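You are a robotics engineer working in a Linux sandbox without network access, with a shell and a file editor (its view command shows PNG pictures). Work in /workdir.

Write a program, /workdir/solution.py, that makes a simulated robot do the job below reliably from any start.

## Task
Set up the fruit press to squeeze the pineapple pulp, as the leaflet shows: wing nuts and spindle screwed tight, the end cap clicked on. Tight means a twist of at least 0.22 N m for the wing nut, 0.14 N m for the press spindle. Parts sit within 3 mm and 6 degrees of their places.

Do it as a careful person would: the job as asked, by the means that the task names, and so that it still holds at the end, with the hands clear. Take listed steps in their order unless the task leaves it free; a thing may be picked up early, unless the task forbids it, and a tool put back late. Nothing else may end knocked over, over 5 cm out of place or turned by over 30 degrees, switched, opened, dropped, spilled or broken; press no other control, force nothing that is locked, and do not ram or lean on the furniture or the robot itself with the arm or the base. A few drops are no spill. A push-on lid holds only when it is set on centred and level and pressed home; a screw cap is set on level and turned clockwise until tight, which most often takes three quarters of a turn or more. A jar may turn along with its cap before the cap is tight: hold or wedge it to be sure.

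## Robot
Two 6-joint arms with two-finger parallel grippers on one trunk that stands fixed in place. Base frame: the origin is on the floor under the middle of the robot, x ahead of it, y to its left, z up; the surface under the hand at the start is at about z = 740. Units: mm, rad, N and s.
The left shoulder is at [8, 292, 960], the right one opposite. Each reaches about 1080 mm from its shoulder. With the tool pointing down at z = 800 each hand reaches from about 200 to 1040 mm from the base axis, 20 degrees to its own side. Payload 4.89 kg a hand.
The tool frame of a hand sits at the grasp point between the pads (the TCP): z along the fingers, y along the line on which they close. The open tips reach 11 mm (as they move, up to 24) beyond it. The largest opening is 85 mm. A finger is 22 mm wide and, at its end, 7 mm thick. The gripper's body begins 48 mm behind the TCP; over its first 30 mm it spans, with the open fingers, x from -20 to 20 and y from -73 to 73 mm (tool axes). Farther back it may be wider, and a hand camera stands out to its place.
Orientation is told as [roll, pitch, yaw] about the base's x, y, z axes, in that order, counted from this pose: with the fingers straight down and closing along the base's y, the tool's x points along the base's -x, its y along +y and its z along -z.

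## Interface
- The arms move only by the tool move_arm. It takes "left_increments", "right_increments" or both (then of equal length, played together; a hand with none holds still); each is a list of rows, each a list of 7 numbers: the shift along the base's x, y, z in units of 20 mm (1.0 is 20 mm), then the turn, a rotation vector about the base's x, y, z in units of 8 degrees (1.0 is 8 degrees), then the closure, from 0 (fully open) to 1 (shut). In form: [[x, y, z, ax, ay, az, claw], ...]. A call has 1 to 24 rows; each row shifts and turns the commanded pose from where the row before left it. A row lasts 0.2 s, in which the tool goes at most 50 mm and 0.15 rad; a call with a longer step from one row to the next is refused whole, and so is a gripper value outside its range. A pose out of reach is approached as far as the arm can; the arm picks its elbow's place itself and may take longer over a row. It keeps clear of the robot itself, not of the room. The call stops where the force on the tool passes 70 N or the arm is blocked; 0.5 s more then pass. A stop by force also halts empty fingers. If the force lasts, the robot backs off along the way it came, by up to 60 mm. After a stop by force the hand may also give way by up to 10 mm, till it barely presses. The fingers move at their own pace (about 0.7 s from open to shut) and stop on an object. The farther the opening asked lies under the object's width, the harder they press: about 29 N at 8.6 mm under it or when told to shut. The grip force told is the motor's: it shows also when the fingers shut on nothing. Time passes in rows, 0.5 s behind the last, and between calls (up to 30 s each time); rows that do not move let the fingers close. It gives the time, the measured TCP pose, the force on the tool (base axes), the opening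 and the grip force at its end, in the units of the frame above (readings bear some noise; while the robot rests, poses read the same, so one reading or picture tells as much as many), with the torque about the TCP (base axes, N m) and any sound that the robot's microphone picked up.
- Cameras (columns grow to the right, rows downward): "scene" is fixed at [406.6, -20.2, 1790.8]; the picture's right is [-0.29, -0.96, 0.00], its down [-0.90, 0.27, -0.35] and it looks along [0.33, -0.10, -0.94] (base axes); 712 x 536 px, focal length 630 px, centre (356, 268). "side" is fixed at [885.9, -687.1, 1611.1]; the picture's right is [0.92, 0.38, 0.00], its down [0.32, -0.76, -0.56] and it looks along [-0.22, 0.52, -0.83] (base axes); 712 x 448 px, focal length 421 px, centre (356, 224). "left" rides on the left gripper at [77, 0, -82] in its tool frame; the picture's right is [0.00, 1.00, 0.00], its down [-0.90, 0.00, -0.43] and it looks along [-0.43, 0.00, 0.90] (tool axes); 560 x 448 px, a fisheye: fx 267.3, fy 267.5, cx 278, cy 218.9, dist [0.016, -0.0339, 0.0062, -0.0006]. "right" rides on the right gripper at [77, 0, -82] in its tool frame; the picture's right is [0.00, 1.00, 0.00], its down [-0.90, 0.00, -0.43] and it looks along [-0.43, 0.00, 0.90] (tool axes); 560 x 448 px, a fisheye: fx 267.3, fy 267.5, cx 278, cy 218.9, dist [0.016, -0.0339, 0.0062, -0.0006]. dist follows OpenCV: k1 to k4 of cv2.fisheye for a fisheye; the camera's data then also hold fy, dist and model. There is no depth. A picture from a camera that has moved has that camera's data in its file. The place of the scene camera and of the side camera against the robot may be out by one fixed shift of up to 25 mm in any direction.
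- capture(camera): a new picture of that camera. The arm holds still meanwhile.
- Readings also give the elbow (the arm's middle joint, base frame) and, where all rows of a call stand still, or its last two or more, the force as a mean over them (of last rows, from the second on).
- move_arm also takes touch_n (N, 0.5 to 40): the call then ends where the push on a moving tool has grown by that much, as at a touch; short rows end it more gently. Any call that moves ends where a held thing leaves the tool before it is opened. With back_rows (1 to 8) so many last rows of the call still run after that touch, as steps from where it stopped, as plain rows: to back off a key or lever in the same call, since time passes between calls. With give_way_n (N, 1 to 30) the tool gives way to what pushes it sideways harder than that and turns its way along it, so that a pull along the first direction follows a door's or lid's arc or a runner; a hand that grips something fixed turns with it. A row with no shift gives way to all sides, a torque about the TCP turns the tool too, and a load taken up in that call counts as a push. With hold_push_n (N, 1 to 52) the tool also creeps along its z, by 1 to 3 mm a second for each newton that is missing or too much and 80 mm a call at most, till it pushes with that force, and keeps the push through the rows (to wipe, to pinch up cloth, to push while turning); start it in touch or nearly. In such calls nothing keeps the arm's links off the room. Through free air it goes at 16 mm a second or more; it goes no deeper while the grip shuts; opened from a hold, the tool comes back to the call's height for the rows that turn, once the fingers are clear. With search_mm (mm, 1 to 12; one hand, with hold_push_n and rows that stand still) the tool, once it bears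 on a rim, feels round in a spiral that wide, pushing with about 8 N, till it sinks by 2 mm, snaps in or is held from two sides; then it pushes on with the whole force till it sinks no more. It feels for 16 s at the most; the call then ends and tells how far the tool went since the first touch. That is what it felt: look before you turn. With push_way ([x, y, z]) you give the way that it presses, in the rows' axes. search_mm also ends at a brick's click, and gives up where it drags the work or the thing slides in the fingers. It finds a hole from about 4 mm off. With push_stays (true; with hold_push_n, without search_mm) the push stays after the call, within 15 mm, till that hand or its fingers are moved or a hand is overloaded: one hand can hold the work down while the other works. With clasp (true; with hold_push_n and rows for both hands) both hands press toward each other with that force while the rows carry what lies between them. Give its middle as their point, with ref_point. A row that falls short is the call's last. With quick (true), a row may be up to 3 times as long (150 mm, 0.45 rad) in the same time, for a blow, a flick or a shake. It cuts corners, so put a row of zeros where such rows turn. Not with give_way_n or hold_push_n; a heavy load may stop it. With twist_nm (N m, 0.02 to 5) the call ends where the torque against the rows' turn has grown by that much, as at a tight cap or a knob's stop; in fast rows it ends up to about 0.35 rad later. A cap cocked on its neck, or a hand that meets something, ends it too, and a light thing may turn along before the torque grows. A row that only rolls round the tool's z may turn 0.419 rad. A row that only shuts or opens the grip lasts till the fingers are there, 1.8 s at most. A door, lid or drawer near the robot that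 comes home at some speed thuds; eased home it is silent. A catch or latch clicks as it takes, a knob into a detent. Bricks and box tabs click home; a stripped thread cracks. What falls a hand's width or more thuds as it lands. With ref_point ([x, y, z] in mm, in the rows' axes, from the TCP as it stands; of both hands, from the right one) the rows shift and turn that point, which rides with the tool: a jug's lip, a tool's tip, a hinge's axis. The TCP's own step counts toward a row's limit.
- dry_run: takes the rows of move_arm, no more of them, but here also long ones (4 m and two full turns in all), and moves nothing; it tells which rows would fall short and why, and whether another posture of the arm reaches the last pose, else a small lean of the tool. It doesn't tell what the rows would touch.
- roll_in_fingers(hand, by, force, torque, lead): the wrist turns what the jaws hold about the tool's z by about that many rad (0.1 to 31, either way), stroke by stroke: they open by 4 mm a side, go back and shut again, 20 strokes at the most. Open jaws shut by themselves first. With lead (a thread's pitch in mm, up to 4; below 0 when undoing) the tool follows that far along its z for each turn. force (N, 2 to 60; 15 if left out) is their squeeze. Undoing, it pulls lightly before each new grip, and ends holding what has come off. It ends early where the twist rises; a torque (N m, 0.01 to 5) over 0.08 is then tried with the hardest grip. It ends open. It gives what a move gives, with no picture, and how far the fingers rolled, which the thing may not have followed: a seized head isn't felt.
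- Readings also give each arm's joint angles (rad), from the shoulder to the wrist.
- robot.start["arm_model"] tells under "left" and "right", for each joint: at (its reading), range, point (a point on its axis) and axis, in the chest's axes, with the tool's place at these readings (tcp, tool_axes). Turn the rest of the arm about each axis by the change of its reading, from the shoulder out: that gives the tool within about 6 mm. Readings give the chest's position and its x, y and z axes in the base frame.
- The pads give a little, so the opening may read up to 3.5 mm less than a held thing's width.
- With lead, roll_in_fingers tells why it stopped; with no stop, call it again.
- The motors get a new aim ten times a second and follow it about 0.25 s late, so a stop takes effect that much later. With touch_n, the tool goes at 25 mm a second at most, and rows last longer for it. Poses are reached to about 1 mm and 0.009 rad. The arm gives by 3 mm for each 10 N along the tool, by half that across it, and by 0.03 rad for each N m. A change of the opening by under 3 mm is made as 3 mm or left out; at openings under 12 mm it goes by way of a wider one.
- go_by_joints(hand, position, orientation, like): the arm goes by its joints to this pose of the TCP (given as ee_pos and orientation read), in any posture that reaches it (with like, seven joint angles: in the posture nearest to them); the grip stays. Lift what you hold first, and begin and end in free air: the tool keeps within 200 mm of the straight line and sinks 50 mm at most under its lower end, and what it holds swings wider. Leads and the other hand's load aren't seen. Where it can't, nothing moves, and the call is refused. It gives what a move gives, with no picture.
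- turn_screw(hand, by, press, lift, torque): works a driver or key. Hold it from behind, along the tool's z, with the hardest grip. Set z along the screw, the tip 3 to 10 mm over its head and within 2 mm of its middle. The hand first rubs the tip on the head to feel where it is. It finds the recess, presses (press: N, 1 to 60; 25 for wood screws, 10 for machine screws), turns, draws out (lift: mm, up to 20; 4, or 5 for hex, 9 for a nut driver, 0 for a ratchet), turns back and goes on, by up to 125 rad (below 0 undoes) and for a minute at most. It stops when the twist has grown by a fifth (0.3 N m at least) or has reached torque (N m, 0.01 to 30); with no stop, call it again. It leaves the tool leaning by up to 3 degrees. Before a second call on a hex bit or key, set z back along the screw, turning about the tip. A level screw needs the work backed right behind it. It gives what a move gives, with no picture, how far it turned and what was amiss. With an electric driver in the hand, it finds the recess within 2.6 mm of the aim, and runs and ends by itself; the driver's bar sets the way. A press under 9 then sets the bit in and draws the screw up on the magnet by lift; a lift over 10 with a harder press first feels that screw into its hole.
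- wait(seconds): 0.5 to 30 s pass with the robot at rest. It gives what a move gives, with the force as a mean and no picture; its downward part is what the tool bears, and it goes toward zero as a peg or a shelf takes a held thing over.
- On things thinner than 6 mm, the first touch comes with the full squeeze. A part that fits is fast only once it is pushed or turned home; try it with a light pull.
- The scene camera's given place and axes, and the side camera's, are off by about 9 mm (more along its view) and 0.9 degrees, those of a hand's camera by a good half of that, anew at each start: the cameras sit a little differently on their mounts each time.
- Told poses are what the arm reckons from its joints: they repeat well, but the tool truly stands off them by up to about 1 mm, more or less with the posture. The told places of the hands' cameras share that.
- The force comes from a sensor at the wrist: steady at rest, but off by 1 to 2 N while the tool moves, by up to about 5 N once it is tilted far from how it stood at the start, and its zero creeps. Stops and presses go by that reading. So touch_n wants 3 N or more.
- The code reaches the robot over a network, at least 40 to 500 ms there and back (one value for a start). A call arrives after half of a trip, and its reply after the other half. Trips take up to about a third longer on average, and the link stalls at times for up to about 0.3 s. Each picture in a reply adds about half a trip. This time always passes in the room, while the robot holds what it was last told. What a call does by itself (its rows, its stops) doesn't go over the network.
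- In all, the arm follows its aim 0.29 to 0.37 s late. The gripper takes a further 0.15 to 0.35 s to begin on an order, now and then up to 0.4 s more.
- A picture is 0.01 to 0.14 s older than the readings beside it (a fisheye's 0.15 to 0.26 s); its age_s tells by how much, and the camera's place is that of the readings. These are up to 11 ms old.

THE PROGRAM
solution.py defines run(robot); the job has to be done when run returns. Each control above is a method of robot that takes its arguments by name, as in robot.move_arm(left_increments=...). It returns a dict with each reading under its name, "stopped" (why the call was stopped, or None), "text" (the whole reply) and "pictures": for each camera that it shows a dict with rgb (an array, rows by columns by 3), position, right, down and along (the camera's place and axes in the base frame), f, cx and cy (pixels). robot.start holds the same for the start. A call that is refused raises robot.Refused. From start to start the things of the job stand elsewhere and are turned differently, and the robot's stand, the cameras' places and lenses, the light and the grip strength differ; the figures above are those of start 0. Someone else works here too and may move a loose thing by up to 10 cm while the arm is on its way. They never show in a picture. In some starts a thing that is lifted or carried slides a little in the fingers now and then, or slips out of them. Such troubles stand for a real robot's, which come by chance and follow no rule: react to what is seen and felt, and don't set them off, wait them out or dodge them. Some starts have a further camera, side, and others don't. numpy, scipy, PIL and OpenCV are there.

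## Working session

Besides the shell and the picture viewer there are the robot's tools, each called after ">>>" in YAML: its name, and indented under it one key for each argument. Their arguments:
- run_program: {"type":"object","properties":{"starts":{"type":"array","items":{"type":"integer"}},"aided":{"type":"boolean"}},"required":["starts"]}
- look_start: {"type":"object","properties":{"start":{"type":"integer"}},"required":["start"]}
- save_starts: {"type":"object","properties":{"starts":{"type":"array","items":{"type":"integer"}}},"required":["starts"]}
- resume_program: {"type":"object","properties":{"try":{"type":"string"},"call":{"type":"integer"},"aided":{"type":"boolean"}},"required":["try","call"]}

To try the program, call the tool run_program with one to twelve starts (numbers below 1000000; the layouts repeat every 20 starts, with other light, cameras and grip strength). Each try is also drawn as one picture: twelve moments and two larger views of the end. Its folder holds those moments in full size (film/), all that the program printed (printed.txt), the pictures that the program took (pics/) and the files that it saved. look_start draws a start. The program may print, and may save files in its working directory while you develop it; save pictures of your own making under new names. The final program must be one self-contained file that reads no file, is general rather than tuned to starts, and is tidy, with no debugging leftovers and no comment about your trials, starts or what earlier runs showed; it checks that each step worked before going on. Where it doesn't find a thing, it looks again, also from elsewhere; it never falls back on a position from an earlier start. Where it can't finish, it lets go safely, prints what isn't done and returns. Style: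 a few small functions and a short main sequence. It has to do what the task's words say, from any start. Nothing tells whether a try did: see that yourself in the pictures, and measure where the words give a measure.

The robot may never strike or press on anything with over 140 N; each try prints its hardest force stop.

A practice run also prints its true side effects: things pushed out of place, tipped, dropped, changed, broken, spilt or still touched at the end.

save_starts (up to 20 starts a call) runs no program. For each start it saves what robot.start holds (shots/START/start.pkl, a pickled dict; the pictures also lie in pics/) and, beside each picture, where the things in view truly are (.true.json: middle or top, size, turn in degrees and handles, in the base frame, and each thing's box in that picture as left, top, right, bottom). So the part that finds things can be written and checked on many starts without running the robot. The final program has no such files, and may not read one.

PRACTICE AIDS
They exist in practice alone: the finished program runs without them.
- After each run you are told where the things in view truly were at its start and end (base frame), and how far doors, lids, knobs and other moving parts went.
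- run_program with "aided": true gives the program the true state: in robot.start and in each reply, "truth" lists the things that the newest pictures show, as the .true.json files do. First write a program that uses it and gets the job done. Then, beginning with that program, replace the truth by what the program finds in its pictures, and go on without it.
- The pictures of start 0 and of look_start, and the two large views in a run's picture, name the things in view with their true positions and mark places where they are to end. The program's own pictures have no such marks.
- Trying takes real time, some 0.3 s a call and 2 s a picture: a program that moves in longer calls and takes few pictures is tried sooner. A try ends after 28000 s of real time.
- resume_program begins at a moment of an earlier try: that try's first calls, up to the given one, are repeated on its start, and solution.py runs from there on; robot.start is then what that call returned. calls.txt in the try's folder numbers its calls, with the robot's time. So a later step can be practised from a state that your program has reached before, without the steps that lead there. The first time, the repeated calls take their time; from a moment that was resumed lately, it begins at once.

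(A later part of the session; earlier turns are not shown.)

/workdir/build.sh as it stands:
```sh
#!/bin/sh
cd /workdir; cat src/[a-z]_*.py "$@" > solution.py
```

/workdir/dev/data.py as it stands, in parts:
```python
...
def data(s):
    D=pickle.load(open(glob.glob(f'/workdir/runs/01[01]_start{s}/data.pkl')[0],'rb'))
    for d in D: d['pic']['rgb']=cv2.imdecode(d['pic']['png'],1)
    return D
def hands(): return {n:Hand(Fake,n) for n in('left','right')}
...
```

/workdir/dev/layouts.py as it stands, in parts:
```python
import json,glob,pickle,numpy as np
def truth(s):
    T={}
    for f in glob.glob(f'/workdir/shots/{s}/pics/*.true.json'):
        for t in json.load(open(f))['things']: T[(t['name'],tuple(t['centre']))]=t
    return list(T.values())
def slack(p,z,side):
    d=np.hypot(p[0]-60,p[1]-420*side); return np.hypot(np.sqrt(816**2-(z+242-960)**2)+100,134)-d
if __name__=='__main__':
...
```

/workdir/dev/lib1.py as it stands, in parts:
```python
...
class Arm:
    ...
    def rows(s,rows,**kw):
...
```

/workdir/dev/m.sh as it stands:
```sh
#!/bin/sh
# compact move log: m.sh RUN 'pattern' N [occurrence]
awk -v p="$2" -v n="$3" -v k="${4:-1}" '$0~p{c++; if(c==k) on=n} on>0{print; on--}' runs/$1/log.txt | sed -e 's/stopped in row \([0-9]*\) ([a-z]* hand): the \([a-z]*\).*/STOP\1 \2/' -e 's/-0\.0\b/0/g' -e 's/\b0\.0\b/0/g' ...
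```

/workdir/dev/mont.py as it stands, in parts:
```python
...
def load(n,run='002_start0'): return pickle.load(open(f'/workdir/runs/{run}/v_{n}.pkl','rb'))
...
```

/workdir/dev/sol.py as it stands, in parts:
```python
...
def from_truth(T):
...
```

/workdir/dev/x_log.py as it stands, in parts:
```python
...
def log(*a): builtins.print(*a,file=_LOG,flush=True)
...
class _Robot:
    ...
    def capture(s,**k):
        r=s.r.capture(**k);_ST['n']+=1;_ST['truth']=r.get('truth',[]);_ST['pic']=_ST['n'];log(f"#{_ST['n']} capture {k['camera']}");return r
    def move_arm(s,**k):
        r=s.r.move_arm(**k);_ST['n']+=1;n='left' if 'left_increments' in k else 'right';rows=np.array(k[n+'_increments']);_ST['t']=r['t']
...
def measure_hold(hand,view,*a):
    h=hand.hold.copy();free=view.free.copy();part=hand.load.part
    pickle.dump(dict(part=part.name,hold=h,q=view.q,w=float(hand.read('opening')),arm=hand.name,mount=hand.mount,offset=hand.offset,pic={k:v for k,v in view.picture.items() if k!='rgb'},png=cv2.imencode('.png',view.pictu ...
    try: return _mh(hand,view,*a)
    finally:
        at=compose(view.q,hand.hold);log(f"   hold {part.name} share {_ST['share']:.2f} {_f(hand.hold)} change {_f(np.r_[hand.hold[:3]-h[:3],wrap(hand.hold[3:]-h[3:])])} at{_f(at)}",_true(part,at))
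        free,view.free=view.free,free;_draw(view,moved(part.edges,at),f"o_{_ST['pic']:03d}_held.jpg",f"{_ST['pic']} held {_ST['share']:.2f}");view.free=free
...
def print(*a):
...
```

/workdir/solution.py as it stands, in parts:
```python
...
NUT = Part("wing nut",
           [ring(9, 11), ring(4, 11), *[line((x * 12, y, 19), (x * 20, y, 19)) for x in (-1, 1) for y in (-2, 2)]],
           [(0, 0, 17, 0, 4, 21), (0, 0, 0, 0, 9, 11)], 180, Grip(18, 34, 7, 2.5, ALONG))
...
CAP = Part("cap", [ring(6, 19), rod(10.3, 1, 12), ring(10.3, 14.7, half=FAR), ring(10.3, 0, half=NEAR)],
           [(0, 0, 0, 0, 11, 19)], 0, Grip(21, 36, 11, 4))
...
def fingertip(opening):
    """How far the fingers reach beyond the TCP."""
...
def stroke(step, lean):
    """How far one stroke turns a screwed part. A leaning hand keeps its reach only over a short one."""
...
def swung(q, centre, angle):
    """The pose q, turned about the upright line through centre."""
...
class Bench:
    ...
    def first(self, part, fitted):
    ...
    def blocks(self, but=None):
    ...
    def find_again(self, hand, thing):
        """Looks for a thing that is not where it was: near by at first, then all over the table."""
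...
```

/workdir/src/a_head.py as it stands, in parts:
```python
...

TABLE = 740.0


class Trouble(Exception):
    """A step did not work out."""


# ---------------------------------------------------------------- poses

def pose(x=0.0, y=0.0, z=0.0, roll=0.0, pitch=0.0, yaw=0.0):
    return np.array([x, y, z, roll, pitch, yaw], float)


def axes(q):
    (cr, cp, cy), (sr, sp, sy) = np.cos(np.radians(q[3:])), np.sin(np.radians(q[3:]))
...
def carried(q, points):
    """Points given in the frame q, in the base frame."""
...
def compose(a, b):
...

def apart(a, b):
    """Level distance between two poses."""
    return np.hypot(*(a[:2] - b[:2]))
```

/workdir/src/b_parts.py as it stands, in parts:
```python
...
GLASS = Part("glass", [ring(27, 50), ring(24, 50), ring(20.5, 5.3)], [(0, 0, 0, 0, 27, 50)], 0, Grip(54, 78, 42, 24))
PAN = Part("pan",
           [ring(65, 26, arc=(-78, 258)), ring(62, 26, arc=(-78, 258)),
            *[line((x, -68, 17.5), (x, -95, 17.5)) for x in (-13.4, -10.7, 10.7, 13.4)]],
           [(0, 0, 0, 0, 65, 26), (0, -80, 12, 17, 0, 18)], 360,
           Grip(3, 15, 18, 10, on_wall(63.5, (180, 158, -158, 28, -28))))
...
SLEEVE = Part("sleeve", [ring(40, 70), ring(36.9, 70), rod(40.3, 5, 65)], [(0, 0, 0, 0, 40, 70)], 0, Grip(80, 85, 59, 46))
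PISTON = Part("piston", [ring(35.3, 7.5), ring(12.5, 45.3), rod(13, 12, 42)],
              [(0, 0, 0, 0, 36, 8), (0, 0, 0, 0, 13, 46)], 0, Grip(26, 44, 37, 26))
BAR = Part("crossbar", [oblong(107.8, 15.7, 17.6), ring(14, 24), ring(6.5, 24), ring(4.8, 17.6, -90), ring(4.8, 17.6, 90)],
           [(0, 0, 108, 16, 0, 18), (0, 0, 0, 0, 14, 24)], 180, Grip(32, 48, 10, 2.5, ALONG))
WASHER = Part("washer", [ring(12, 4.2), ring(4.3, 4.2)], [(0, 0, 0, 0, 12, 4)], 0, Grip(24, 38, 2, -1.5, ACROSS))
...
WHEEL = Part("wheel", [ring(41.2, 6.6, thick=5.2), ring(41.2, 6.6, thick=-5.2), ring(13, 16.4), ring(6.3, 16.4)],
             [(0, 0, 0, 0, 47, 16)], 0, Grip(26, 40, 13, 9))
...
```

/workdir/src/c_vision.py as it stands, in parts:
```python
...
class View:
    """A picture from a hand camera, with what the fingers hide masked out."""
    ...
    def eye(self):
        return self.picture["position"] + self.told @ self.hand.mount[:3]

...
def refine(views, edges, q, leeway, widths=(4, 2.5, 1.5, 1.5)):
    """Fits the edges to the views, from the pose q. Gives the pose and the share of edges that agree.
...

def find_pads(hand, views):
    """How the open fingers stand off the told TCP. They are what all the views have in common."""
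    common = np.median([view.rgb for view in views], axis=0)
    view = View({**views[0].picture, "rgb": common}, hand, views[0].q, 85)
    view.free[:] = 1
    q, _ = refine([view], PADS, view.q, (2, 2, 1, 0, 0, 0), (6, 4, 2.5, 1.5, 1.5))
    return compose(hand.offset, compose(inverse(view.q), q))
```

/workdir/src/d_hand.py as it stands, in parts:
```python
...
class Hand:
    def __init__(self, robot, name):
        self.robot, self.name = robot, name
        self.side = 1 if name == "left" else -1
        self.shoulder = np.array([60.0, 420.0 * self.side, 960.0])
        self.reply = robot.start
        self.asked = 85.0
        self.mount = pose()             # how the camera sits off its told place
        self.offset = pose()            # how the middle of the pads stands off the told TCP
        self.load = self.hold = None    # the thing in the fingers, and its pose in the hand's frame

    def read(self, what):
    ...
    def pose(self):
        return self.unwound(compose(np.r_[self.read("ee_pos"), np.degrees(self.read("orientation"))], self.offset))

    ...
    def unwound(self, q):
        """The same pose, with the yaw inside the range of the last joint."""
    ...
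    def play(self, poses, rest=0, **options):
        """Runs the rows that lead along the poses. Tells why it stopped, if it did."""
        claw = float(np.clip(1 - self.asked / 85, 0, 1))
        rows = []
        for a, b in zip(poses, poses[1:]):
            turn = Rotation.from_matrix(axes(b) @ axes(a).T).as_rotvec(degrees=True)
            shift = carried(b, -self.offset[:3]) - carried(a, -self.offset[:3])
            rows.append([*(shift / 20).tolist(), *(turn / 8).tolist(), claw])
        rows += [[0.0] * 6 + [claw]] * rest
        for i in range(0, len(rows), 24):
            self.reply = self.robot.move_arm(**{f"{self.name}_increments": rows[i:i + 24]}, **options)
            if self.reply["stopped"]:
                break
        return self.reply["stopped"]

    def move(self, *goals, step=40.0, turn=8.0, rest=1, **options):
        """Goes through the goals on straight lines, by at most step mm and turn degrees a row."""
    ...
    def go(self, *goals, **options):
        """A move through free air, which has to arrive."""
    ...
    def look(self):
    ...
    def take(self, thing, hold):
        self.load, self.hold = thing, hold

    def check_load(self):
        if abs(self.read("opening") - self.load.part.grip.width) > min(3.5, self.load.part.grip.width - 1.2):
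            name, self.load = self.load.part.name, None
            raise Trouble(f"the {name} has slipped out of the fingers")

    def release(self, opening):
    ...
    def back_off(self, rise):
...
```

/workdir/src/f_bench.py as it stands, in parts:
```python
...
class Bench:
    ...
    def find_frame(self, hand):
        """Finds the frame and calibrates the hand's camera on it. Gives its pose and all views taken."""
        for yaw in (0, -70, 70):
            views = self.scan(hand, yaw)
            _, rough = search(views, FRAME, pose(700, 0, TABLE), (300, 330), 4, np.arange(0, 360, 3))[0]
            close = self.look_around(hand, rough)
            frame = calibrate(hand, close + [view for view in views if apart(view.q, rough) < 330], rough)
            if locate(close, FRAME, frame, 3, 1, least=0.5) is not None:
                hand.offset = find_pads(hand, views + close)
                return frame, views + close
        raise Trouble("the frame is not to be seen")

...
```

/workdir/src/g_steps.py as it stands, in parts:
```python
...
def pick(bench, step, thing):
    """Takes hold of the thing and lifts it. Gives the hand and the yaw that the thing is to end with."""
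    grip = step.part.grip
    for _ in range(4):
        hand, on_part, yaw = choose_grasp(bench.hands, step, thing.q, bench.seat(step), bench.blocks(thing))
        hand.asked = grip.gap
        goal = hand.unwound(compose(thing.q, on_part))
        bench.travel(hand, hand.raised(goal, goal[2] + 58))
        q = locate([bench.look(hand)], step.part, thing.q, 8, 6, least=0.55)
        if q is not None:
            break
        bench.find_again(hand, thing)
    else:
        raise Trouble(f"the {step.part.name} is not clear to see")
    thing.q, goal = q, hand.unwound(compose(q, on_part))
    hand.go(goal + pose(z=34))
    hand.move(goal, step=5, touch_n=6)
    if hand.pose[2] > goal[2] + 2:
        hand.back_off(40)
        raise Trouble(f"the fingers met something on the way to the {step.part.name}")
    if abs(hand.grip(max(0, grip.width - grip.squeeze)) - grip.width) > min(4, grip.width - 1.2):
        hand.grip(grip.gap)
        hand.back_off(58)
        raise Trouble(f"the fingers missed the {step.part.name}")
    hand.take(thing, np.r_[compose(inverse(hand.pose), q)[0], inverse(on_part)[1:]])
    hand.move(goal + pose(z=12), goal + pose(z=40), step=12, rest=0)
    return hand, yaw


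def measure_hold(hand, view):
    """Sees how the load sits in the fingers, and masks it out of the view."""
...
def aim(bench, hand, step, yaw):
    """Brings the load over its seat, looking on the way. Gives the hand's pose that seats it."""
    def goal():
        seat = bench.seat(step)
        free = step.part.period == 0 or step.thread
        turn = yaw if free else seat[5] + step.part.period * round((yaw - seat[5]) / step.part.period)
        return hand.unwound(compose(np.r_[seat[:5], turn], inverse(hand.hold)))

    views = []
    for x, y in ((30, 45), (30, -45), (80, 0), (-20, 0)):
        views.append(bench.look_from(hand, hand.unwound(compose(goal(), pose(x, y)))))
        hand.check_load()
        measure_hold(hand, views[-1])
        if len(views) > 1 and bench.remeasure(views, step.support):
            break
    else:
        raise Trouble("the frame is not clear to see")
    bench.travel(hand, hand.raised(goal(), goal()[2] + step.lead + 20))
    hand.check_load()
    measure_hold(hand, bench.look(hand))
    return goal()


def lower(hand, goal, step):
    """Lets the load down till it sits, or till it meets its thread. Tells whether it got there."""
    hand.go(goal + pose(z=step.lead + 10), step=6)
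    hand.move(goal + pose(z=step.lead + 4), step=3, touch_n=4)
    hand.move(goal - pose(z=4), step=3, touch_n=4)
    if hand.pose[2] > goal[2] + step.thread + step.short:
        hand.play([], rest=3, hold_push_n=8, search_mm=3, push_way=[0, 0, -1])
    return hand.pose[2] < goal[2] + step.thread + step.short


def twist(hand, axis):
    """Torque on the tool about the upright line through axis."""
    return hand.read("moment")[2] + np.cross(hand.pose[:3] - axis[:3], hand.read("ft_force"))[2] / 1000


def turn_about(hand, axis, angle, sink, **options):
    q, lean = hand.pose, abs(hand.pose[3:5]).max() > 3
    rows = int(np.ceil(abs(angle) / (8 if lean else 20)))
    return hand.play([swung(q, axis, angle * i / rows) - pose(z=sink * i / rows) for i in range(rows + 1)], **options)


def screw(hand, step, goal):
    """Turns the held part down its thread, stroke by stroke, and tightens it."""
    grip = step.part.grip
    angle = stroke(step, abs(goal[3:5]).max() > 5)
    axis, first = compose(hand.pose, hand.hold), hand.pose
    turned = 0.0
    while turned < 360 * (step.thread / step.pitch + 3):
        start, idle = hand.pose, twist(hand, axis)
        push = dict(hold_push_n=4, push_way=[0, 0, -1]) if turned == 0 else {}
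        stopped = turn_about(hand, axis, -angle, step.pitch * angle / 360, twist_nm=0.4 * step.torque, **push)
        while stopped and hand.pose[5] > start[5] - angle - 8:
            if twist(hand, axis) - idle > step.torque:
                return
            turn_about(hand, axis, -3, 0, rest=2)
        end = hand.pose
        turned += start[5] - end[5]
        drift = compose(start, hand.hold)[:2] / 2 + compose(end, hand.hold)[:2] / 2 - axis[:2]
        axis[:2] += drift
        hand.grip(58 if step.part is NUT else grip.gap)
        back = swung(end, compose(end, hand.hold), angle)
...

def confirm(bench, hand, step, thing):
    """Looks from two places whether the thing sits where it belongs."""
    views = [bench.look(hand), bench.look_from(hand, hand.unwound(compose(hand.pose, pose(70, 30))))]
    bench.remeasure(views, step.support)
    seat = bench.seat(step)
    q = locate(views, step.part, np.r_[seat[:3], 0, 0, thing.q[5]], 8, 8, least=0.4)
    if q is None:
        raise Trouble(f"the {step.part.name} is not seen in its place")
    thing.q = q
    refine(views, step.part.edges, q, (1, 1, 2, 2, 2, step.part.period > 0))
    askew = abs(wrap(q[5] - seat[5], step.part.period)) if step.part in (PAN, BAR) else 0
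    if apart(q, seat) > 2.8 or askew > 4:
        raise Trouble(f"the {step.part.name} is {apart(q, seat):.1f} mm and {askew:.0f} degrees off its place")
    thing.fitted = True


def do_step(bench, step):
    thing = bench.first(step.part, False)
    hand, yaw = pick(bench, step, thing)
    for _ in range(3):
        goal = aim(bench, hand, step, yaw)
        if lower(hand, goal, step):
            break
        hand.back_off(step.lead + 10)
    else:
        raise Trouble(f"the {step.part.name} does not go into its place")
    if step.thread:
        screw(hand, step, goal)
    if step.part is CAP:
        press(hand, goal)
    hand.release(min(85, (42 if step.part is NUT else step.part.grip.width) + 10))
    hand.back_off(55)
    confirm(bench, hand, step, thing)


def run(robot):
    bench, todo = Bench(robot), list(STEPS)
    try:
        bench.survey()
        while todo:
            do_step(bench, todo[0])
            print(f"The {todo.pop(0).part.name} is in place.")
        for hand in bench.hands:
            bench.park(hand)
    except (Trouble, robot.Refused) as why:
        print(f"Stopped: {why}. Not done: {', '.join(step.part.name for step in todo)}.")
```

```bash
cd /workdir && cat dev/f4.py dev/sol.py dev/data.py && dev/m.sh 013_start0 'lowered wing nut' 16 1 && echo ... && dev/m.sh 013_start0 '== wing nut' 1 2 && grep -n '== wing nut' runs/013_start0/log.txt
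```

```text
from data import *
M=pickle.load(open('mounts_best.pkl','rb'))
R=[];X=[];N=[]
for s in range(20):
    D=data(s);H=hands()
    for arm in H:
        h=H[arm];h.mount=M[s][arm].copy()
        ds=[d for d in D if d['arm']==arm]
        diff=np.array([d['pic']['position']-carried(d['q'],(-77,0,82)) for d in ds]);e=diff[:7].mean(0);N.append(np.r_[e,(diff-e).std(0),abs(diff-e).max()])
        for d in ds: d['pic']['position']=d['pic']['position']-e
        X.append(find_pads(h,views(D,H,lambda d:d['arm']==arm and d['tag'] in('survey','calib')))[:3])
        for part in (GLASS,PAN,SLEEVE,PISTON,BAR,WASHER,WHEEL):
            for d in ds:
                T=[q for p,q in from_truth(d['truth']) if p is part]
                if d['tag']=='hover '+part.name and T:
                    t=min(T,key=lambda q:apart(q,d['q']));r=refine([View(d['pic'],h,d['q'],d['w'])],part.edges,t,(3,3,0,0,0,3*(part.period>0)))
                    if r[1]>.6: R.append(r[0][:2]-t[:2])
X=np.array(X);N=np.array(N);print('pads',X.mean(0).round(2),X.std(0).round(2),abs(X).max(0).round(2));print('shift sd',N[:,:3].std(0).round(2),'noise',N[:,3:6].mean(0).round(2),N[:,6].max());print('hover-true',np.mean(R,0).round(2),np.std(R,0).round(2))
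import glob
exec(''.join(open(f).read() for f in sorted(glob.glob('/workdir/src/[a-z]_*.py'))))
NAMES={'press frame':FRAME,'juice glass':GLASS,'juice pan':PAN,'perforated sleeve':SLEEVE,'pineapple pulp bundle':PULP,'wooden piston':PISTON,'crossbar':BAR,'thick washer':WASHER,'hand wheel':WHEEL,'wing nut':NUT,'press spindle':SPINDLE,'end cap':CAP,'parts board':BOARD}
def from_truth(T):
    out=[]
    for t in T:
        if t['name'] not in NAMES: continue
        p=NAMES[t['name']];q=pose(*t['centre'][:2],t['foot_top_z'][0],yaw=t['yaw'])
        if p is FRAME: q=compose(q,pose(y=33))
        if p is PAN: q=compose(q,pose(y=16))
        out.append((p,q))
    return out
class Fake: start={}
from sol import *
import pickle,functools
from mont import mont
@functools.lru_cache(3)
def data(s):
    D=pickle.load(open(glob.glob(f'/workdir/runs/01[01]_start{s}/data.pkl')[0],'rb'))
    for d in D: d['pic']['rgb']=cv2.imdecode(d['pic']['png'],1)
    return D
def hands(): return {n:Hand(Fake,n) for n in('left','right')}
def views(D,H,f): return [View(d['pic'],H[d['arm']],d['q'],d['w']) for d in D if f(d)]
def alltruth(ds):
    T=[]
    for d in ds:
        for p,q in from_truth(d['truth']):
            T=[t for t in T if not(t[0] is p and(p not in(WASHER,NUT) or apart(t[1],q)<20))]+[(p,q)]
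    return T
def draw(v,E,size=400,half=None,mask=False,dots=True,label=''):
    uv=v.project(v.outline(E));c=np.round((uv.min(0)+uv.max(0))/2)
    half=half or np.ptp(uv,axis=0).max()/2+10;z=size/2/half
    rgb=v.picture['rgb'][...,::-1].copy()
    if mask: rgb[v.free==0]=rgb[v.free==0]//2+np.uint8([100,0,0])
    M=np.array([[z,0,size/2-z*c[0]],[0,z,size/2-z*c[1]]]);im=cv2.warpAffine(rgb,M,(size,size),flags=cv2.INTER_CUBIC)
    if dots:
        for p in uv@M[:,:2].T+M[:,2]: cv2.circle(im,tuple(int(x) for x in np.round(p*8)),8,(255,0,255),-1,cv2.LINE_AA,3)
    cv2.putText(im,label,(2,14),0,.5,(255,0,0),1,cv2.LINE_AA)
    return im
   lowered wing nut True off[-2.8 -0.7 7.8 -0.1 -0.1 0.2]
#215 9r d[-2.6 0.3 -0.6] a[0 0 -180.0] twist_nm=0.14 hold_push_n=4[707.4 -5.9 996.7][0.5 -0.2 -69.0] F[7.0 -1.2 4.0] M[0.01 -0.19 0.04] w17.9 g28.7
#216 1r[707.5 -5.9 996.7][0.4 -0.2 -69.2] F[-0.4 -0.1 0.5] M[0.03 -0.05 0.03] w58.4 g0.1
#217 9r d[0.1 0.4 0] a[0 0 180.0][704.9 -5.3 994.7][0 -0.2 111.4] F[-0.1 -0.4 0.3] M[0.05 -0.01 0.03] w58.4 g0.2
#218 1r d[4.2 -0.5 2.0] a[-0.2 0.4 -0.4][709.0 -5.3 996.0][0 -0.2 110.8] F[-0.6 -0.4 0.4] M[0.05 -0.07 0.00] w58.4 g0.0
#219 1r[707.8 -5.7 996.4][0.7 -0.1 110.8] F[-4.8 -1.7 1.8] M[-0.03 0.05 0.01] w17.9 g28.7
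#220 9r d[-0.5 0 -0.6] a[0 0 -180.0] twist_nm=0.14[707.6 -5.9 995.7][0.1 -0.3 -69.1] F[-5.1 -2.6 0.8] M[0.09 0.03 0.06] w17.9 g28.8
#221 1r[707.6 -5.9 995.7][0.1 -0.3 -69.2] F[-0.6 -0.5 0.3] M[0.07 -0.09 0.02] w58.9 g0.0
#222 9r a[0 0 180.0][709.1 -5.1 995.3][0.5 -0.1 110.8] F[-0.6 -0.5 0.2] M[0.07 -0.08 0.02] w58.9 g0.1
#223 1r d[-0.1 -1.0 0.4] a[0.3 -0.3 0.1][708.7 -6.3 996.0][-0.2 -0.2 110.7] F[-0.4 -0.6 0.1] M[0.08 -0.06 0.01] w58.9 g0.1
#224 1r[708.0 -6.5 996.4][0 -0.2 110.7] F[-2.6 -2.1 0] M[0.09 0.04 0.02] w17.9 g28.9
#225 9r d[-0.8 1.2 -0.6] a[0 0 -180.0] twist_nm=0.14[707.4 -5.0 995.6][-0.1 -0.1 -69.0] F[-3.5 0.2 2.2] M[0.08 -0.03 0.05] w17.9 g28.9
#226 1r[707.4 -5.1 995.7][0 -0.1 -69.2] F[-0.2 -0.8 0.5] M[0.12 -0.03 0.01] w58.9 g0.0
#227 9r d[0.5 -1.3 0] a[0 0 180.0][707.8 -6.4 994.8][0.2 -0.2 110.9] F[-0.7 -0.5 0.4] M[0.05 -0.10 0.02] w58.9 g0.0
#228 1r d[1.2 0.5 0.8] a[0 -0.4 0.1][709.6 -5.6 996.0][-0.5 -0.3 110.8] F[-0.7 -0.4 0.2] M[0.04 -0.12 0.01] w58.9 g0.1
#229 1r[707.8 -6.2 995.7][-0.1 -0.3 110.8] F[-6.6 -3.1 0.6] M[0.01 -0.01 0.01] w17.9 g28.9
...
== wing nut: right grasp[0 0 27.4 0 0 0] yaw 96
316:== wing nut: right grasp[0.0 0.0 27.4 0.0 -0.0 0.0] yaw 111
417:== wing nut: right grasp[0.0 0.0 27.4 0.0 -0.0 0.0] yaw 96
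```

View /workdir/start0/pics/000_scene.png

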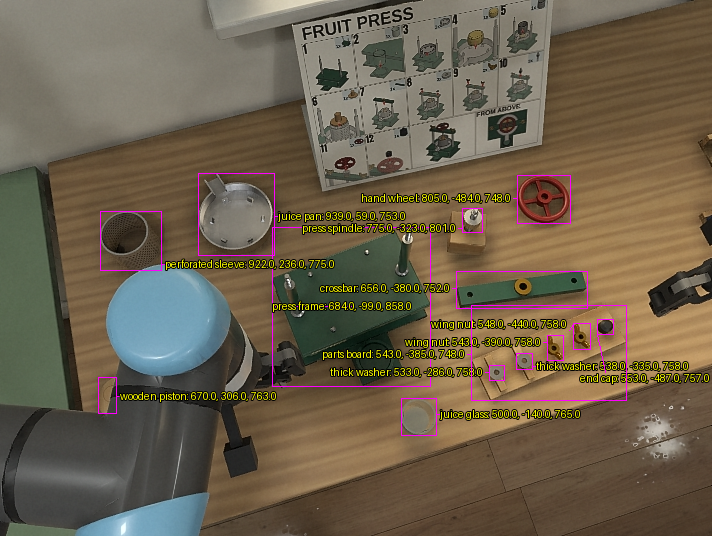

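```bash
cd /workdir && tail -n 9 runs/013_start4/log.txt | cut -c1-420; echo; tail -n 8 runs/013_start16/log.txt | cut -c1-420; echo; sed -n 398,411p runs/013_start0/log.txt | cut -c1-250; python3 dev/layouts.py 2>/dev/null | head -30
```

```text
#53 t133.8 L 2r d[0.0 0.0 0.0] a[0.0 0.0 0.0] -> [781.4 231.3 832.7][-0.2 0.3 38.2] F[-0.2 0.1 0.4] M[-0.04 0.00 0.00] w15.2 g0.1
#54 capture left
   locate pan in 1 spread 8 shares [0.84] [821.4 181.6 740.0 -113.2] moved[0.0 0.8 0.4]  TRUE[820.7 181.7 740.0 -113.0] top766.0 tilt0
#55 t135.2 L 2r d[-0.6 -0.8 -24.3] a[0.4 -0.1 0.5] -> [780.7 229.9 807.6][0.3 -0.2 38.8] F[-0.1 0.1 0.4] M[-0.02 0.02 -0.01] w15.2 g0.1
#56 t137.6 L 8r d[0.1 0.6 -33.2] a[-0.4 -0.0 -0.0] touch_n=6 -> [781.0 231.1 774.7][-0.2 0.1 38.8] F[0.1 0.0 0.5] M[-0.01 0.04 0.00] w15.2 g0.0
#57 t139.1 L 1r d[0.0 0.0 0.0] a[0.0 0.0 0.0] -> [781.1 231.1 774.8][-0.1 0.1 38.9] F[0.7 0.0 0.3] M[0.01 0.10 0.03] w3.3 g35.7
#58 t140.7 L 4r d[-0.3 -0.6 39.6] a[0.2 -0.0 -0.1] -> [780.6 230.2 814.6][0.0 0.1 38.8] F[0.2 -0.1 -2.4] M[0.09 0.11 -0.01] w3.3 g35.4
#59 t142.2 L 19r d[-160.9 -208.6 224.9] a[0.0 -0.1 -64.2] -> [780.2 230.3 941.2][-0.3 -0.3 38.8] F[-0.1 -0.2 0.0] M[0.01 0.02 -0.02] w0.0 g28.7 heard: thud stopped in row 5 (left hand): the held thing left the tool; the commanded pose is now the measured one
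PRINT Stopped: the left hand did not arrive (stopped in row 5 (left hand): the held thing left the tool; the commanded pose is now the measured one). Not done: pan, pulp, sleeve, piston, crossbar, washer, washer, wing nut, wing nut, spindle, wheel, cap.

#609 capture right
   locate cap in 1 spread 8 shares [0.93] [612.2 -370.3 748.0 -86.9] moved[-0.2 -0.4 0.0]  TRUE[614.0 -371.0 748.0 -87.0] top767.0 tilt0
#610 t1203.7 R 2r d[-0.1 0.1 -23.0] a[0.1 -0.0 -0.0] -> [608.1 -369.7 813.7][-0.1 -15.1 -11.8] F[-1.0 -0.7 0.2] M[0.11 -0.13 0.09] w36.0 g0.0
#611 t1206.1 R 8r d[-0.3 -0.3 -34.2] a[0.1 0.1 -0.0] touch_n=6 -> [607.7 -369.8 779.3][-0.1 -15.0 -11.8] F[-1.2 -0.3 -0.2] M[0.06 -0.17 0.07] w36.0 g0.0
#612 t1207.7 R 1r d[0.0 0.0 0.0] a[0.0 0.0 0.0] -> [607.7 -369.8 779.4][-0.1 -15.0 -11.8] F[-1.0 -0.3 -0.1] M[0.06 -0.15 0.07] w20.9 g38.7
#613 t1209.4 R 5r d[0.1 -0.2 40.1] a[0.1 -0.0 -0.0] -> [608.0 -370.0 818.9][0.3 -14.8 -11.8] F[-1.6 0.0 -1.1] M[0.02 -0.25 0.04] w20.9 g39.3
#614 t1211.9 R 23r d[217.0 460.5 234.9] a[-0.2 -0.2 36.8] -> [620.5 -342.1 1054.1][0.2 -15.0 -9.7] F[-0.8 -1.0 -0.3] M[0.15 -0.12 0.10] w9.7 g0.0 heard: thud stopped in row 9 (right hand): the held thing left the tool; the commanded pose is now the measured one
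PRINT Stopped: the right hand did not arrive (stopped in row 9 (right hand): the held thing left the tool; the commanded pose is now the measured one). Not done: cap.

#273 t532.0 R 1r d[0.6 0.2 -0.1] a[0.1 -0.2 0.1] -> [708.2 -6.6 990.2][-2.2 0.4 111.0] F[-1.1 -0.5 0.7] M[0.06 -0.15 0.03] w58.0 g0.1
#274 t533.7 R 1r d[0.0 0.0 0.0] a[0.0 0.0 0.0] -> [707.4 -7.2 989.9][-2.1 0.3 111.3] F[-4.5 -2.6 0.2] M[0.03 0.02 0.05] w16.8 g28.7
#275 t535.0 R 9r d[0.6 2.9 -0.6] a[0.0 -0.0 -180.0] twist_nm=0.14 -> [707.0 -5.9 989.7][-2.3 0.4 74.0] F[0.4 -0.8 1.0] M[0.09 -0.01 -0.16] w17.7 g29.0 stopped in row 4 (right hand): the torque grew by the amount asked; the commanded pose is now the m
#276 t536.4 R 3r d[-0.0 0.0 0.0] a[0.0 -0.0 -3.0] -> [707.0 -5.8 989.7][-2.2 0.4 73.1] F[-0.2 -0.7 0.4] M[0.10 -0.07 0.00] w17.7 g28.5
#277 t537.7 R 3r d[-0.0 0.0 0.0] a[0.0 0.0 -3.0] -> [707.0 -5.8 989.7][-2.1 0.4 69.6] F[-0.2 -0.3 0.2] M[0.08 0.03 -0.07] w17.2 g28.2
#278 t539.1 R 3r d[-0.0 0.0 0.0] a[0.0 -0.0 -3.0] -> [706.9 -5.8 989.7][-2.4 0.4 66.8] F[-0.5 -0.8 1.2] M[0.13 -0.01 0.04] w16.8 g29.1
#279 t540.4 R 3r d[-0.0 0.0 0.0] a[0.0 0.0 -3.0] -> [707.0 -5.8 989.7][-2.2 0.4 64.3] F[-0.6 -0.5 0.7] M[0.09 -0.06 0.14] w16.8 g29.0
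#280 t541.8 R 3r d[-0.0 0.0 0.0] a[0.0 0.0 -3.0] -> [707.0 -5.7 989.7][-2.4 0.4 61.3] F[-0.5 -1.0 0.4] M[0.20 -0.03 0.23] w17.2 g28.8
#281 t543.2 R 3r d[0.0 0.0 0.0] a[0.0 -0.0 -3.0] -> [707.1 -5.4 989.7][-2.3 0.2 58.5] F[1.3 2.8 0.3] M[0.15 0.00 0.33] w17.2 g28.6
#282 t544.5 R 3r d[0.0 0.0 0.0] a[-0.0 0.0 -3.0] -> [707.1 -5.0 989.8][-2.1 0.2 55.8] F[2.0 2.4 0.5] M[0.01 0.00 0.63] w17.7 g28.8
#283 t546.1 R 1r d[0.0 0.0 0.0] a[0.0 0.0 0.0] -> [706.6 -6.2 989.9][-2.6 0.1 54.7] F[-0.3 -0.7 0.2] M[0.10 -0.05 0.02] w51.5 g0.0
#284 t548.0 R 6r d[0.0 0.0 55.0] a[0.0 0.0 0.0] -> [706.9 -6.2 1044.8][-2.5 0.1 54.7] F[-1.0 -0.5 -0.4] M[0.07 -0.14 0.02] w51.5 g0.0
#285 capture right
#286 t549.8 R 4r d[16.0 74.5 -4.7] a[-0.0 -0.0 0.0] -> [722.5 68.2 1039.8][-2.6 0.1 54.7] F[-1.2 -0.8 -0.1] M[0.10 -0.19 0.03] w51.5 g0.1
 0 axis [718. -95.]  | R   124   168   106   281 | L    22   -26    99   153 | Lpick   -75   -66  -110  -121  -249   -28    38 | Rpick   188   175
 1 axis [695.   1.]  | R    96   158    61   241 | L    96    60   161   240 | Lpick    28   -26   -68     9  -136   150   224 | Rpick   213   253
 2 axis [ 705. -167.]  | R   165   217   138   316 | L   -15   -54    54   126 | Lpick   -91   -95  -135  -106  -245   185    52 | Rpick   231   194
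 3 axis [ 614. -156.]  | R   244   235   276   201 | L    58   151    -2    58 | Lpick  -103  -110  -153  -113  -242   198   200 | Rpick   250   243
 4 axis [546. -65.]  | R   256   346   196   252 | L   171   245   125   304 | Lpick    -9   -50   -90    52  -167   141   210 | Rpick   184   272
 5 axis [ 755. -101.]  | R    93   149    63   242 | L   -11   -46    52   134 | Lpick   -94   -84  -124  -142  -230   106   186 | Rpick   117   144
 6 axis [ 767. -113.]  | R    87   124    76   247 | L   -28   -76    51   102 | Lpick  -124   -33   -70   -40  -235   186   286 | Rpick   284   271
 7 axis [620. -52.]  | R   187   246   155   335 | L   125    78   201   257 | Lpick     2    42    -4   -12  -108   313   166 | Rpick   304   301
 8 axis [689.  67.]  | R    62    25   127    33 | L   136   198   102   105 | Lpick    40    74    43   -77  -149   208   142 | Rpick    95   225
 9 axis [845. -99.]  | R    10    81   -32   147 | L   -83   -95   -44    76 | Lpick  -139  -113  -149  -179  -350    49    91 | Rpick    69    72
10 axis [518. -30.]  | R   256   345   197   250 | L   216   286   173   352 | Lpick    18   102    58    59   -17   153   305 | Rpick   196   272
11 axis [632.  37.]  | R   125    81   198   102 | L   169   230   135   137 | Lpick    17   111    72   -37  -121    94   155 | Rpick   124   159
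12 axis [ 755. -101.]  | R    93   136    76   250 | L   -11   -56    64   123 | Lpick  -127   -17   -59  -121  -211   114   184 | Rpick   167   190
13 axis [651.   2.]  | R   131    82   208   112 | L   133   186   107    97 | Lpick    26    31   -11    -8  -161   187   177 | Rpick   212   276
14 axis [803.  69.]  | R   -32     3   -41   128 | L    35   -12   113   166 | Lpick   -36     8   -26   -99  -140   117   190 | Rpick    42   100
15 axis [581.  30.]  | R   169   214   149   129 | L   206   313   135   274 | Lpick  -125    77    40     5   -32   299   127 | Rpick   197   301
16 axis [830.  43.]  | R   -41    12   -66   111 | L     0   -32    61   147 | Lpick   -42    -3   -43  -146  -221   124    61 | Rpick    74   120
17 axis [ 645. -139.]  | R   208   306   144   216 | L    48   128    -1   176 | Lpick   -95   -45   -88   -67  -188   214   -11 | Rpick   214   222
18 axis [ 725. -135.]  | R   134   182   111   288 | L    -9   -51    63   128 | Lpick  -146  -127  -168  -243  -139    44   -38 | Rpick    54    76
19 axis [825. -30.]  | R    -1    53   -28   150 | L   -30   -61    29   118 | Lpick     3    56    22   -83  -101   100    50 | Rpick   104   229
```

```bash
cd /workdir && cp -r src /workdir/dev/src_013 && python3 - <<'E'
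import re
def sub(f,a,b,n=1):
    s=open(f).read(); assert s.count(a)>=1,(f,a); open(f,'w').write(s.replace(a,b) if n==0 else s.replace(a,b,n))
s=open('src/b_parts.py').read()
s=re.sub(r'PADS = np.vstack.*?\)\)\)\]\)\n','',s,flags=re.S,count=1); open('src/b_parts.py','w').write(s)
s=open('src/c_vision.py').read()
s=s[:s.index('def find_pads')].rstrip()+'\n\n\n'; open('src/c_vision.py','w').write(s)
sub('src/c_vision.py','return self.picture["position"] + self.told @ self.hand.mount[:3]','return carried(self.q, CAMERA) + self.told @ self.hand.mount[:3]')
sub('src/a_head.py','TABLE = 740.0\n','TABLE = 740.0\nCAMERA = (-77, 0, 82)           # in the hand\'s frame\n')
sub('src/f_bench.py','                hand.offset = find_pads(hand, views + close)\n','')
sub('src/d_hand.py','        self.offset = pose()            # how the middle of the pads stands off the told TCP\n','')
sub('src/d_hand.py','self.unwound(compose(np.r_[self.read("ee_pos"), np.degrees(self.read("orientation"))], self.offset))','self.unwound(np.r_[self.read("ee_pos"), np.degrees(self.read("orientation"))])')
sub('src/d_hand.py','''            shift = carried(b, -self.offset[:3]) - carried(a, -self.offset[:3])
            rows.append([*(shift / 20).tolist(),''','''            rows.append([*((b - a)[:3] / 20).tolist(),''')
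E
grep -n 'PADS\|offset' src/*.py; cat > dev/f5.py <<'E'
from data import *
M=pickle.load(open('mounts_best.pkl','rb'))
import sys
for mode in ('hand','shift'):
  R=[]
  for s in range(0,20,2):
    D=data(s);H=hands()
    for arm in H:
        h=H[arm];h.mount=M[s][arm].copy()
        ds=[d for d in D if d['arm']==arm]
        diff=np.array([d['pic']['position']-carried(d['q'],(-77,0,82)) for d in ds]);e=diff[:7].mean(0)
        for part in (GLASS,PAN,SLEEVE,PISTON,BAR,WASHER,WHEEL):
            for d,df in zip(ds,diff):
                T=[q for p,q in from_truth(d['truth']) if p is part]
                if d['tag']=='hover '+part.name and T:
                    q=d['q']+(np.r_[df-e,0,0,0] if mode=='shift' else 0)
                    t=min(T,key=lambda q:apart(q,d['q']));r=refine([View(d['pic'],h,q,d['w'])],part.edges,t,(3,3,0,0,0,3*(part.period>0)))
                    if r[1]>.6: R.append(r[0][:2]-t[:2])
  print(mode,len(R),np.mean(R,0).round(2),np.std(R,0).round(2),np.abs(R).max(0).round(2))
E
cd dev && python3 f5.py
```

```text
src/f_bench.py:54:    def look_around(self, hand, place, offset=25):
src/f_bench.py:57:        return [self.look_from(hand, compose(pose(*place[:2], yaw=turn), pose(x=offset))) for turn in turns]
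hand 69 [0.42 0.13] [0.52 0.47] [2.31 1.13]
shift 66 [0.4  0.14] [0.52 0.55] [2.   1.29]
```

```bash
cd /workdir && python3 - <<'E'
def sub(f,a,b):
    s=open(f).read(); assert s.count(a)==1,(f,a,s.count(a)); open(f,'w').write(s.replace(a,b))
g='src/g_steps.py'; s=open(g).read()
a=s.index('def lower('); b=s.index('def confirm(')
s=s[:a]+'''def lower(hand, goal, step):
    """Lets the load down till it sits, or till it meets its thread. Tells whether it got there."""
    hand.go(goal + pose(z=step.lead + 12), step=6)
    hand.move(goal - pose(z=9), step=3, touch_n=4)
    if hand.pose[2] > goal[2] + step.thread + step.short:
        hand.play([], rest=3, hold_push_n=8, search_mm=4, push_way=DOWN)
    return hand.pose[2] < goal[2] + step.thread + max(step.short, min(7, step.lead - step.thread - 8))


def twist(hand, axis):
    """Torque on the tool about the upright line through axis."""
    return hand.read("moment")[2] + np.cross(hand.pose[:3] - axis[:3], hand.read("ft_force"))[2] / 1000


def turn_about(hand, q, angle, sink=0.0, **options):
    """Turns the hand, which is at about q, round the axis of its load."""
    rows = int(np.ceil(abs(angle) / (8 if leans(q) else 20)))
    axis = compose(q, hand.hold)
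    return hand.play([swung(q, axis, angle * i / rows) - pose(z=sink * i / rows) for i in range(rows + 1)], **options)


def turn_down(hand, step, q, angle, **options):
    """One stroke down the thread, from the pose q. Tells whether the part got tight in it."""
    axis = compose(q, hand.hold)
    idle, end = twist(hand, axis), hand.pose[5] - angle
    while (left := hand.pose[5] - end) > 6:
        here = swung(q, axis, left - angle)
        if not turn_about(hand, here, -left, step.pitch * left / 360, twist_nm=0.45 * step.torque, **options):
            break
        for count in range(12):
            turn_about(hand, here, -2.5, rest=2)
            if twist(hand, axis) - idle > step.torque:
                return True
            if count >= 5 and twist(hand, axis) - idle < 0.25 * step.torque or hand.pose[5] < end - 14:
                break
    return False


def screw(hand, step, goal):
    """Turns the held part down its thread, stroke by stroke, and tightens it."""
    grip, angle = step.part.grip, stroke(step, leans(goal))
    q, turned, push = goal.copy(), 0.0, dict(hold_push_n=4, push_way=DOWN)
    while turned < 360 * (step.thread / step.pitch + 3):
        start = hand.pose
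        if turn_down(hand, step, q, angle, **push):
            return
        end, push = hand.pose, {}
        turned += start[5] - end[5]
        q[:2] += (compose(start, hand.hold) / 2 + compose(end, hand.hold) / 2 - compose(q, hand.hold))[:2]
        q[2] = max(goal[2], min(end[2], goal[2] + step.thread - step.pitch * turned / 360))
        hand.grip(58 if step.part is NUT else grip.gap)
        turn_about(hand, swung(q, compose(q, hand.hold), end[5] - start[5]), start[5] - end[5])
        if step.part is NUT and angle == 180:
            q[5] = goal[5]
        hand.move(q, rest=0)
        across = step.part is NUT and round(turned / 90) % 2
        hand.grip((42 if across else grip.width) - grip.squeeze)
    raise Trouble(f"the {step.part.name} does not get tight")


def press(hand, goal):
    """Presses the cap home with the shut fingertips, till it snaps."""
    top = compose(goal, hand.hold)[:3] + (0, 0, CAP.blocks[0][5])
    corner = np.array([-9 * np.sign(goal[4]) * leans(goal), 0, -fingertip(0)])
    over = goal + pose(*top - carried(goal, corner))
    hand.go(over + pose(z=14))
    hand.grip(0)
    hand.move(over - pose(z=6), step=2, touch_n=4)
    for force in (20, 35, 52):
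        if "snap" not in hand.heard:
            hand.play([], rest=15, hold_push_n=force, push_way=DOWN)
    hand.back_off(20)
    hand.grip(CAP.grip.gap)
    if "snap" not in hand.heard:
        raise Trouble("the cap did not click")


'''+s[b:]
a=s.index('def do_step(');
s=s[:a]+'''def fit(bench, step, thing):
    hand, yaw = pick(bench, step, thing)
    for _ in range(3):
        goal = aim(bench, hand, step, yaw)
        if lower(hand, goal, step):
            break
        hand.back_off(step.lead + 10)
    else:
        raise Trouble(f"the {step.part.name} does not go into its place")
    if step.thread:
        screw(hand, step, goal)
    hand.release(min(85, (42 if step.part is NUT else step.part.grip.width) + 10))
    if step.part is CAP:
        press(hand, goal)
    hand.back_off(55)
    confirm(bench, hand, step, thing)


def do_step(bench, step):
    thing = bench.first(step.part, False)
    for _ in range(4):
        try:
            return fit(bench, step, thing)
        except Lost as why:
            print(f"Trying again: {why}.")
            why.hand.grip(85)
            why.hand.back_off(40)
            thing.q = np.r_[thing.q[:2], TABLE, 0, 0, 0] if apart(thing.q, why.hand.pose) > 100 else thing.q
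            bench.find_again(why.hand, thing)
    raise Trouble(f"the {step.part.name} is lost")


'''+s[s.index('def run('):]
open(g,'w').write(s)
sub(g,'''    hand.move(goal, step=5, touch_n=6)
    if hand.pose[2] > goal[2] + 2:
        hand.back_off(40)
        raise Trouble(f"the fingers met something on the way to the {step.part.name}")''','''    hand.move(goal, step=5, touch_n=6)
    if hand.pose[2] > goal[2] + 2:
        hand.back_off(40)
        raise Lost(hand, f"the fingers met something on the way to the {step.part.name}")''')
sub(g,'''        raise Trouble(f"the fingers missed the {step.part.name}")''','''        raise Lost(hand, f"the fingers missed the {step.part.name}")''')
sub(g,'''    hand.move(goal + pose(z=12), goal''','''    measure_hold(hand, bench.look(hand))
    hand.move(goal + pose(z=12), goal''')
sub('src/a_head.py','''    """A step did not work out."""
''','''    """A step did not work out."""


class Lost(Trouble):
    """A hand has missed or lost its part."""

    def __init__(self, hand, why):
        super().__init__(why)
        self.hand = hand
''')
sub('src/a_head.py','CAMERA = ','DOWN = [0, 0, -1]\nCAMERA = ')
sub('src/a_head.py','def apart(','''def leans(q):
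    return abs(q[3:5]).max() > 5


def apart(''')
d='src/d_hand.py'
sub(d,'''            if self.reply["stopped"]:
                break
''','''            self.heard += " ".join(line for line in self.reply["text"].splitlines() if "heard" in line)
            if self.load and "left the tool" in (self.reply["stopped"] or ""):
                self.lose_load()
            if self.reply["stopped"]:
                break
''')
sub(d,'''        self.load, self.hold = thing, hold
''','''        self.load, self.hold, self.heard = thing, hold, ""

    def lose_load(self):
        name, self.load = self.load.part.name, None
        raise Lost(self, f"the {name} has slipped out of the fingers")
''')
sub(d,'''            name, self.load = self.load.part.name, None
            raise Trouble(f"the {name} has slipped out of the fingers")
''','''            self.lose_load()
''')
sub(d,'''        self.asked = 85.0
''','''        self.asked = 85.0
        self.heard = ""                 # sounds since it last took hold of something
''')
x='dev/x_log.py'
sub(x,'offset=hand.offset,','')
sub(x,'''*extra)
        return r''','''*extra)
        if 'left the tool' in r['text'] or 'thud' in r['text']:
            s.r.wait(seconds=3);_ST['n']+=1;s.capture(camera='scene')
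            for t in _ST['truth']: log('   DROPTRUTH',t['name'],t['centre'],t['foot_top_z'],'tilt',t['tilt'],'yaw',t['yaw'])
        return r''')
E
./build.sh dev/x_log.py && python3 -c "
exec(open('solution.py').read()); print('ok')" && grep -n 'heard' runs/013_start0/log.txt | cut -c1-300 | head -5
```

```text
t0 #0 ok
655:#477 t924.3 R 10r d[0.0 0.0 0.0] a[0.0 0.0 0.0] hold_push_n=30 -> [718.7 -94.4 1022.3][0.1 -0.8 16.4] F[-3.5 0.9 28.9] M[0.02 -0.14 0.05] w20.5 g27.8 heard: snap
```

```bash
cd /workdir && python3 - <<'E'
g='src/g_steps.py'; s=open(g).read()
a=s.index('def screw('); b=s.index('def press(')
s=s[:a]+'''def screw(hand, step, goal):
    """Turns the held part down its thread, stroke by stroke, and tightens it."""
    grip, angle = step.part.grip, stroke(step, leans(goal))
    q, drop = goal, step.pitch * angle / 360
    for count in range(1, int((step.thread + 3 * step.pitch) / drop)):
        start = hand.pose
        if turn_down(hand, step, q, angle, **({} if count > 1 else dict(hold_push_n=4, push_way=DOWN))):
            return
        end = hand.pose
        axis = compose(start, hand.hold) / 2 + compose(end, hand.hold) / 2
        q = swung(q + pose(*(axis - compose(q, hand.hold))[:2]), axis, end[5] + angle - q[5])
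        q[2] = max(goal[2], min(end[2], goal[2] + step.thread - count * drop))
        hand.grip(58 if step.part is NUT else grip.gap)
        turn_about(hand, swung(q, axis, -angle), angle)
        hand.move(q, rest=0)
        hand.grip((42 if step.part is NUT and count * angle % 180 else grip.width) - grip.squeeze)
    raise Trouble(f"the {step.part.name} does not get tight")


'''+s[b:]
open(g,'w').write(s)
E
./build.sh dev/x_log.py
```

```text
(no output)
```

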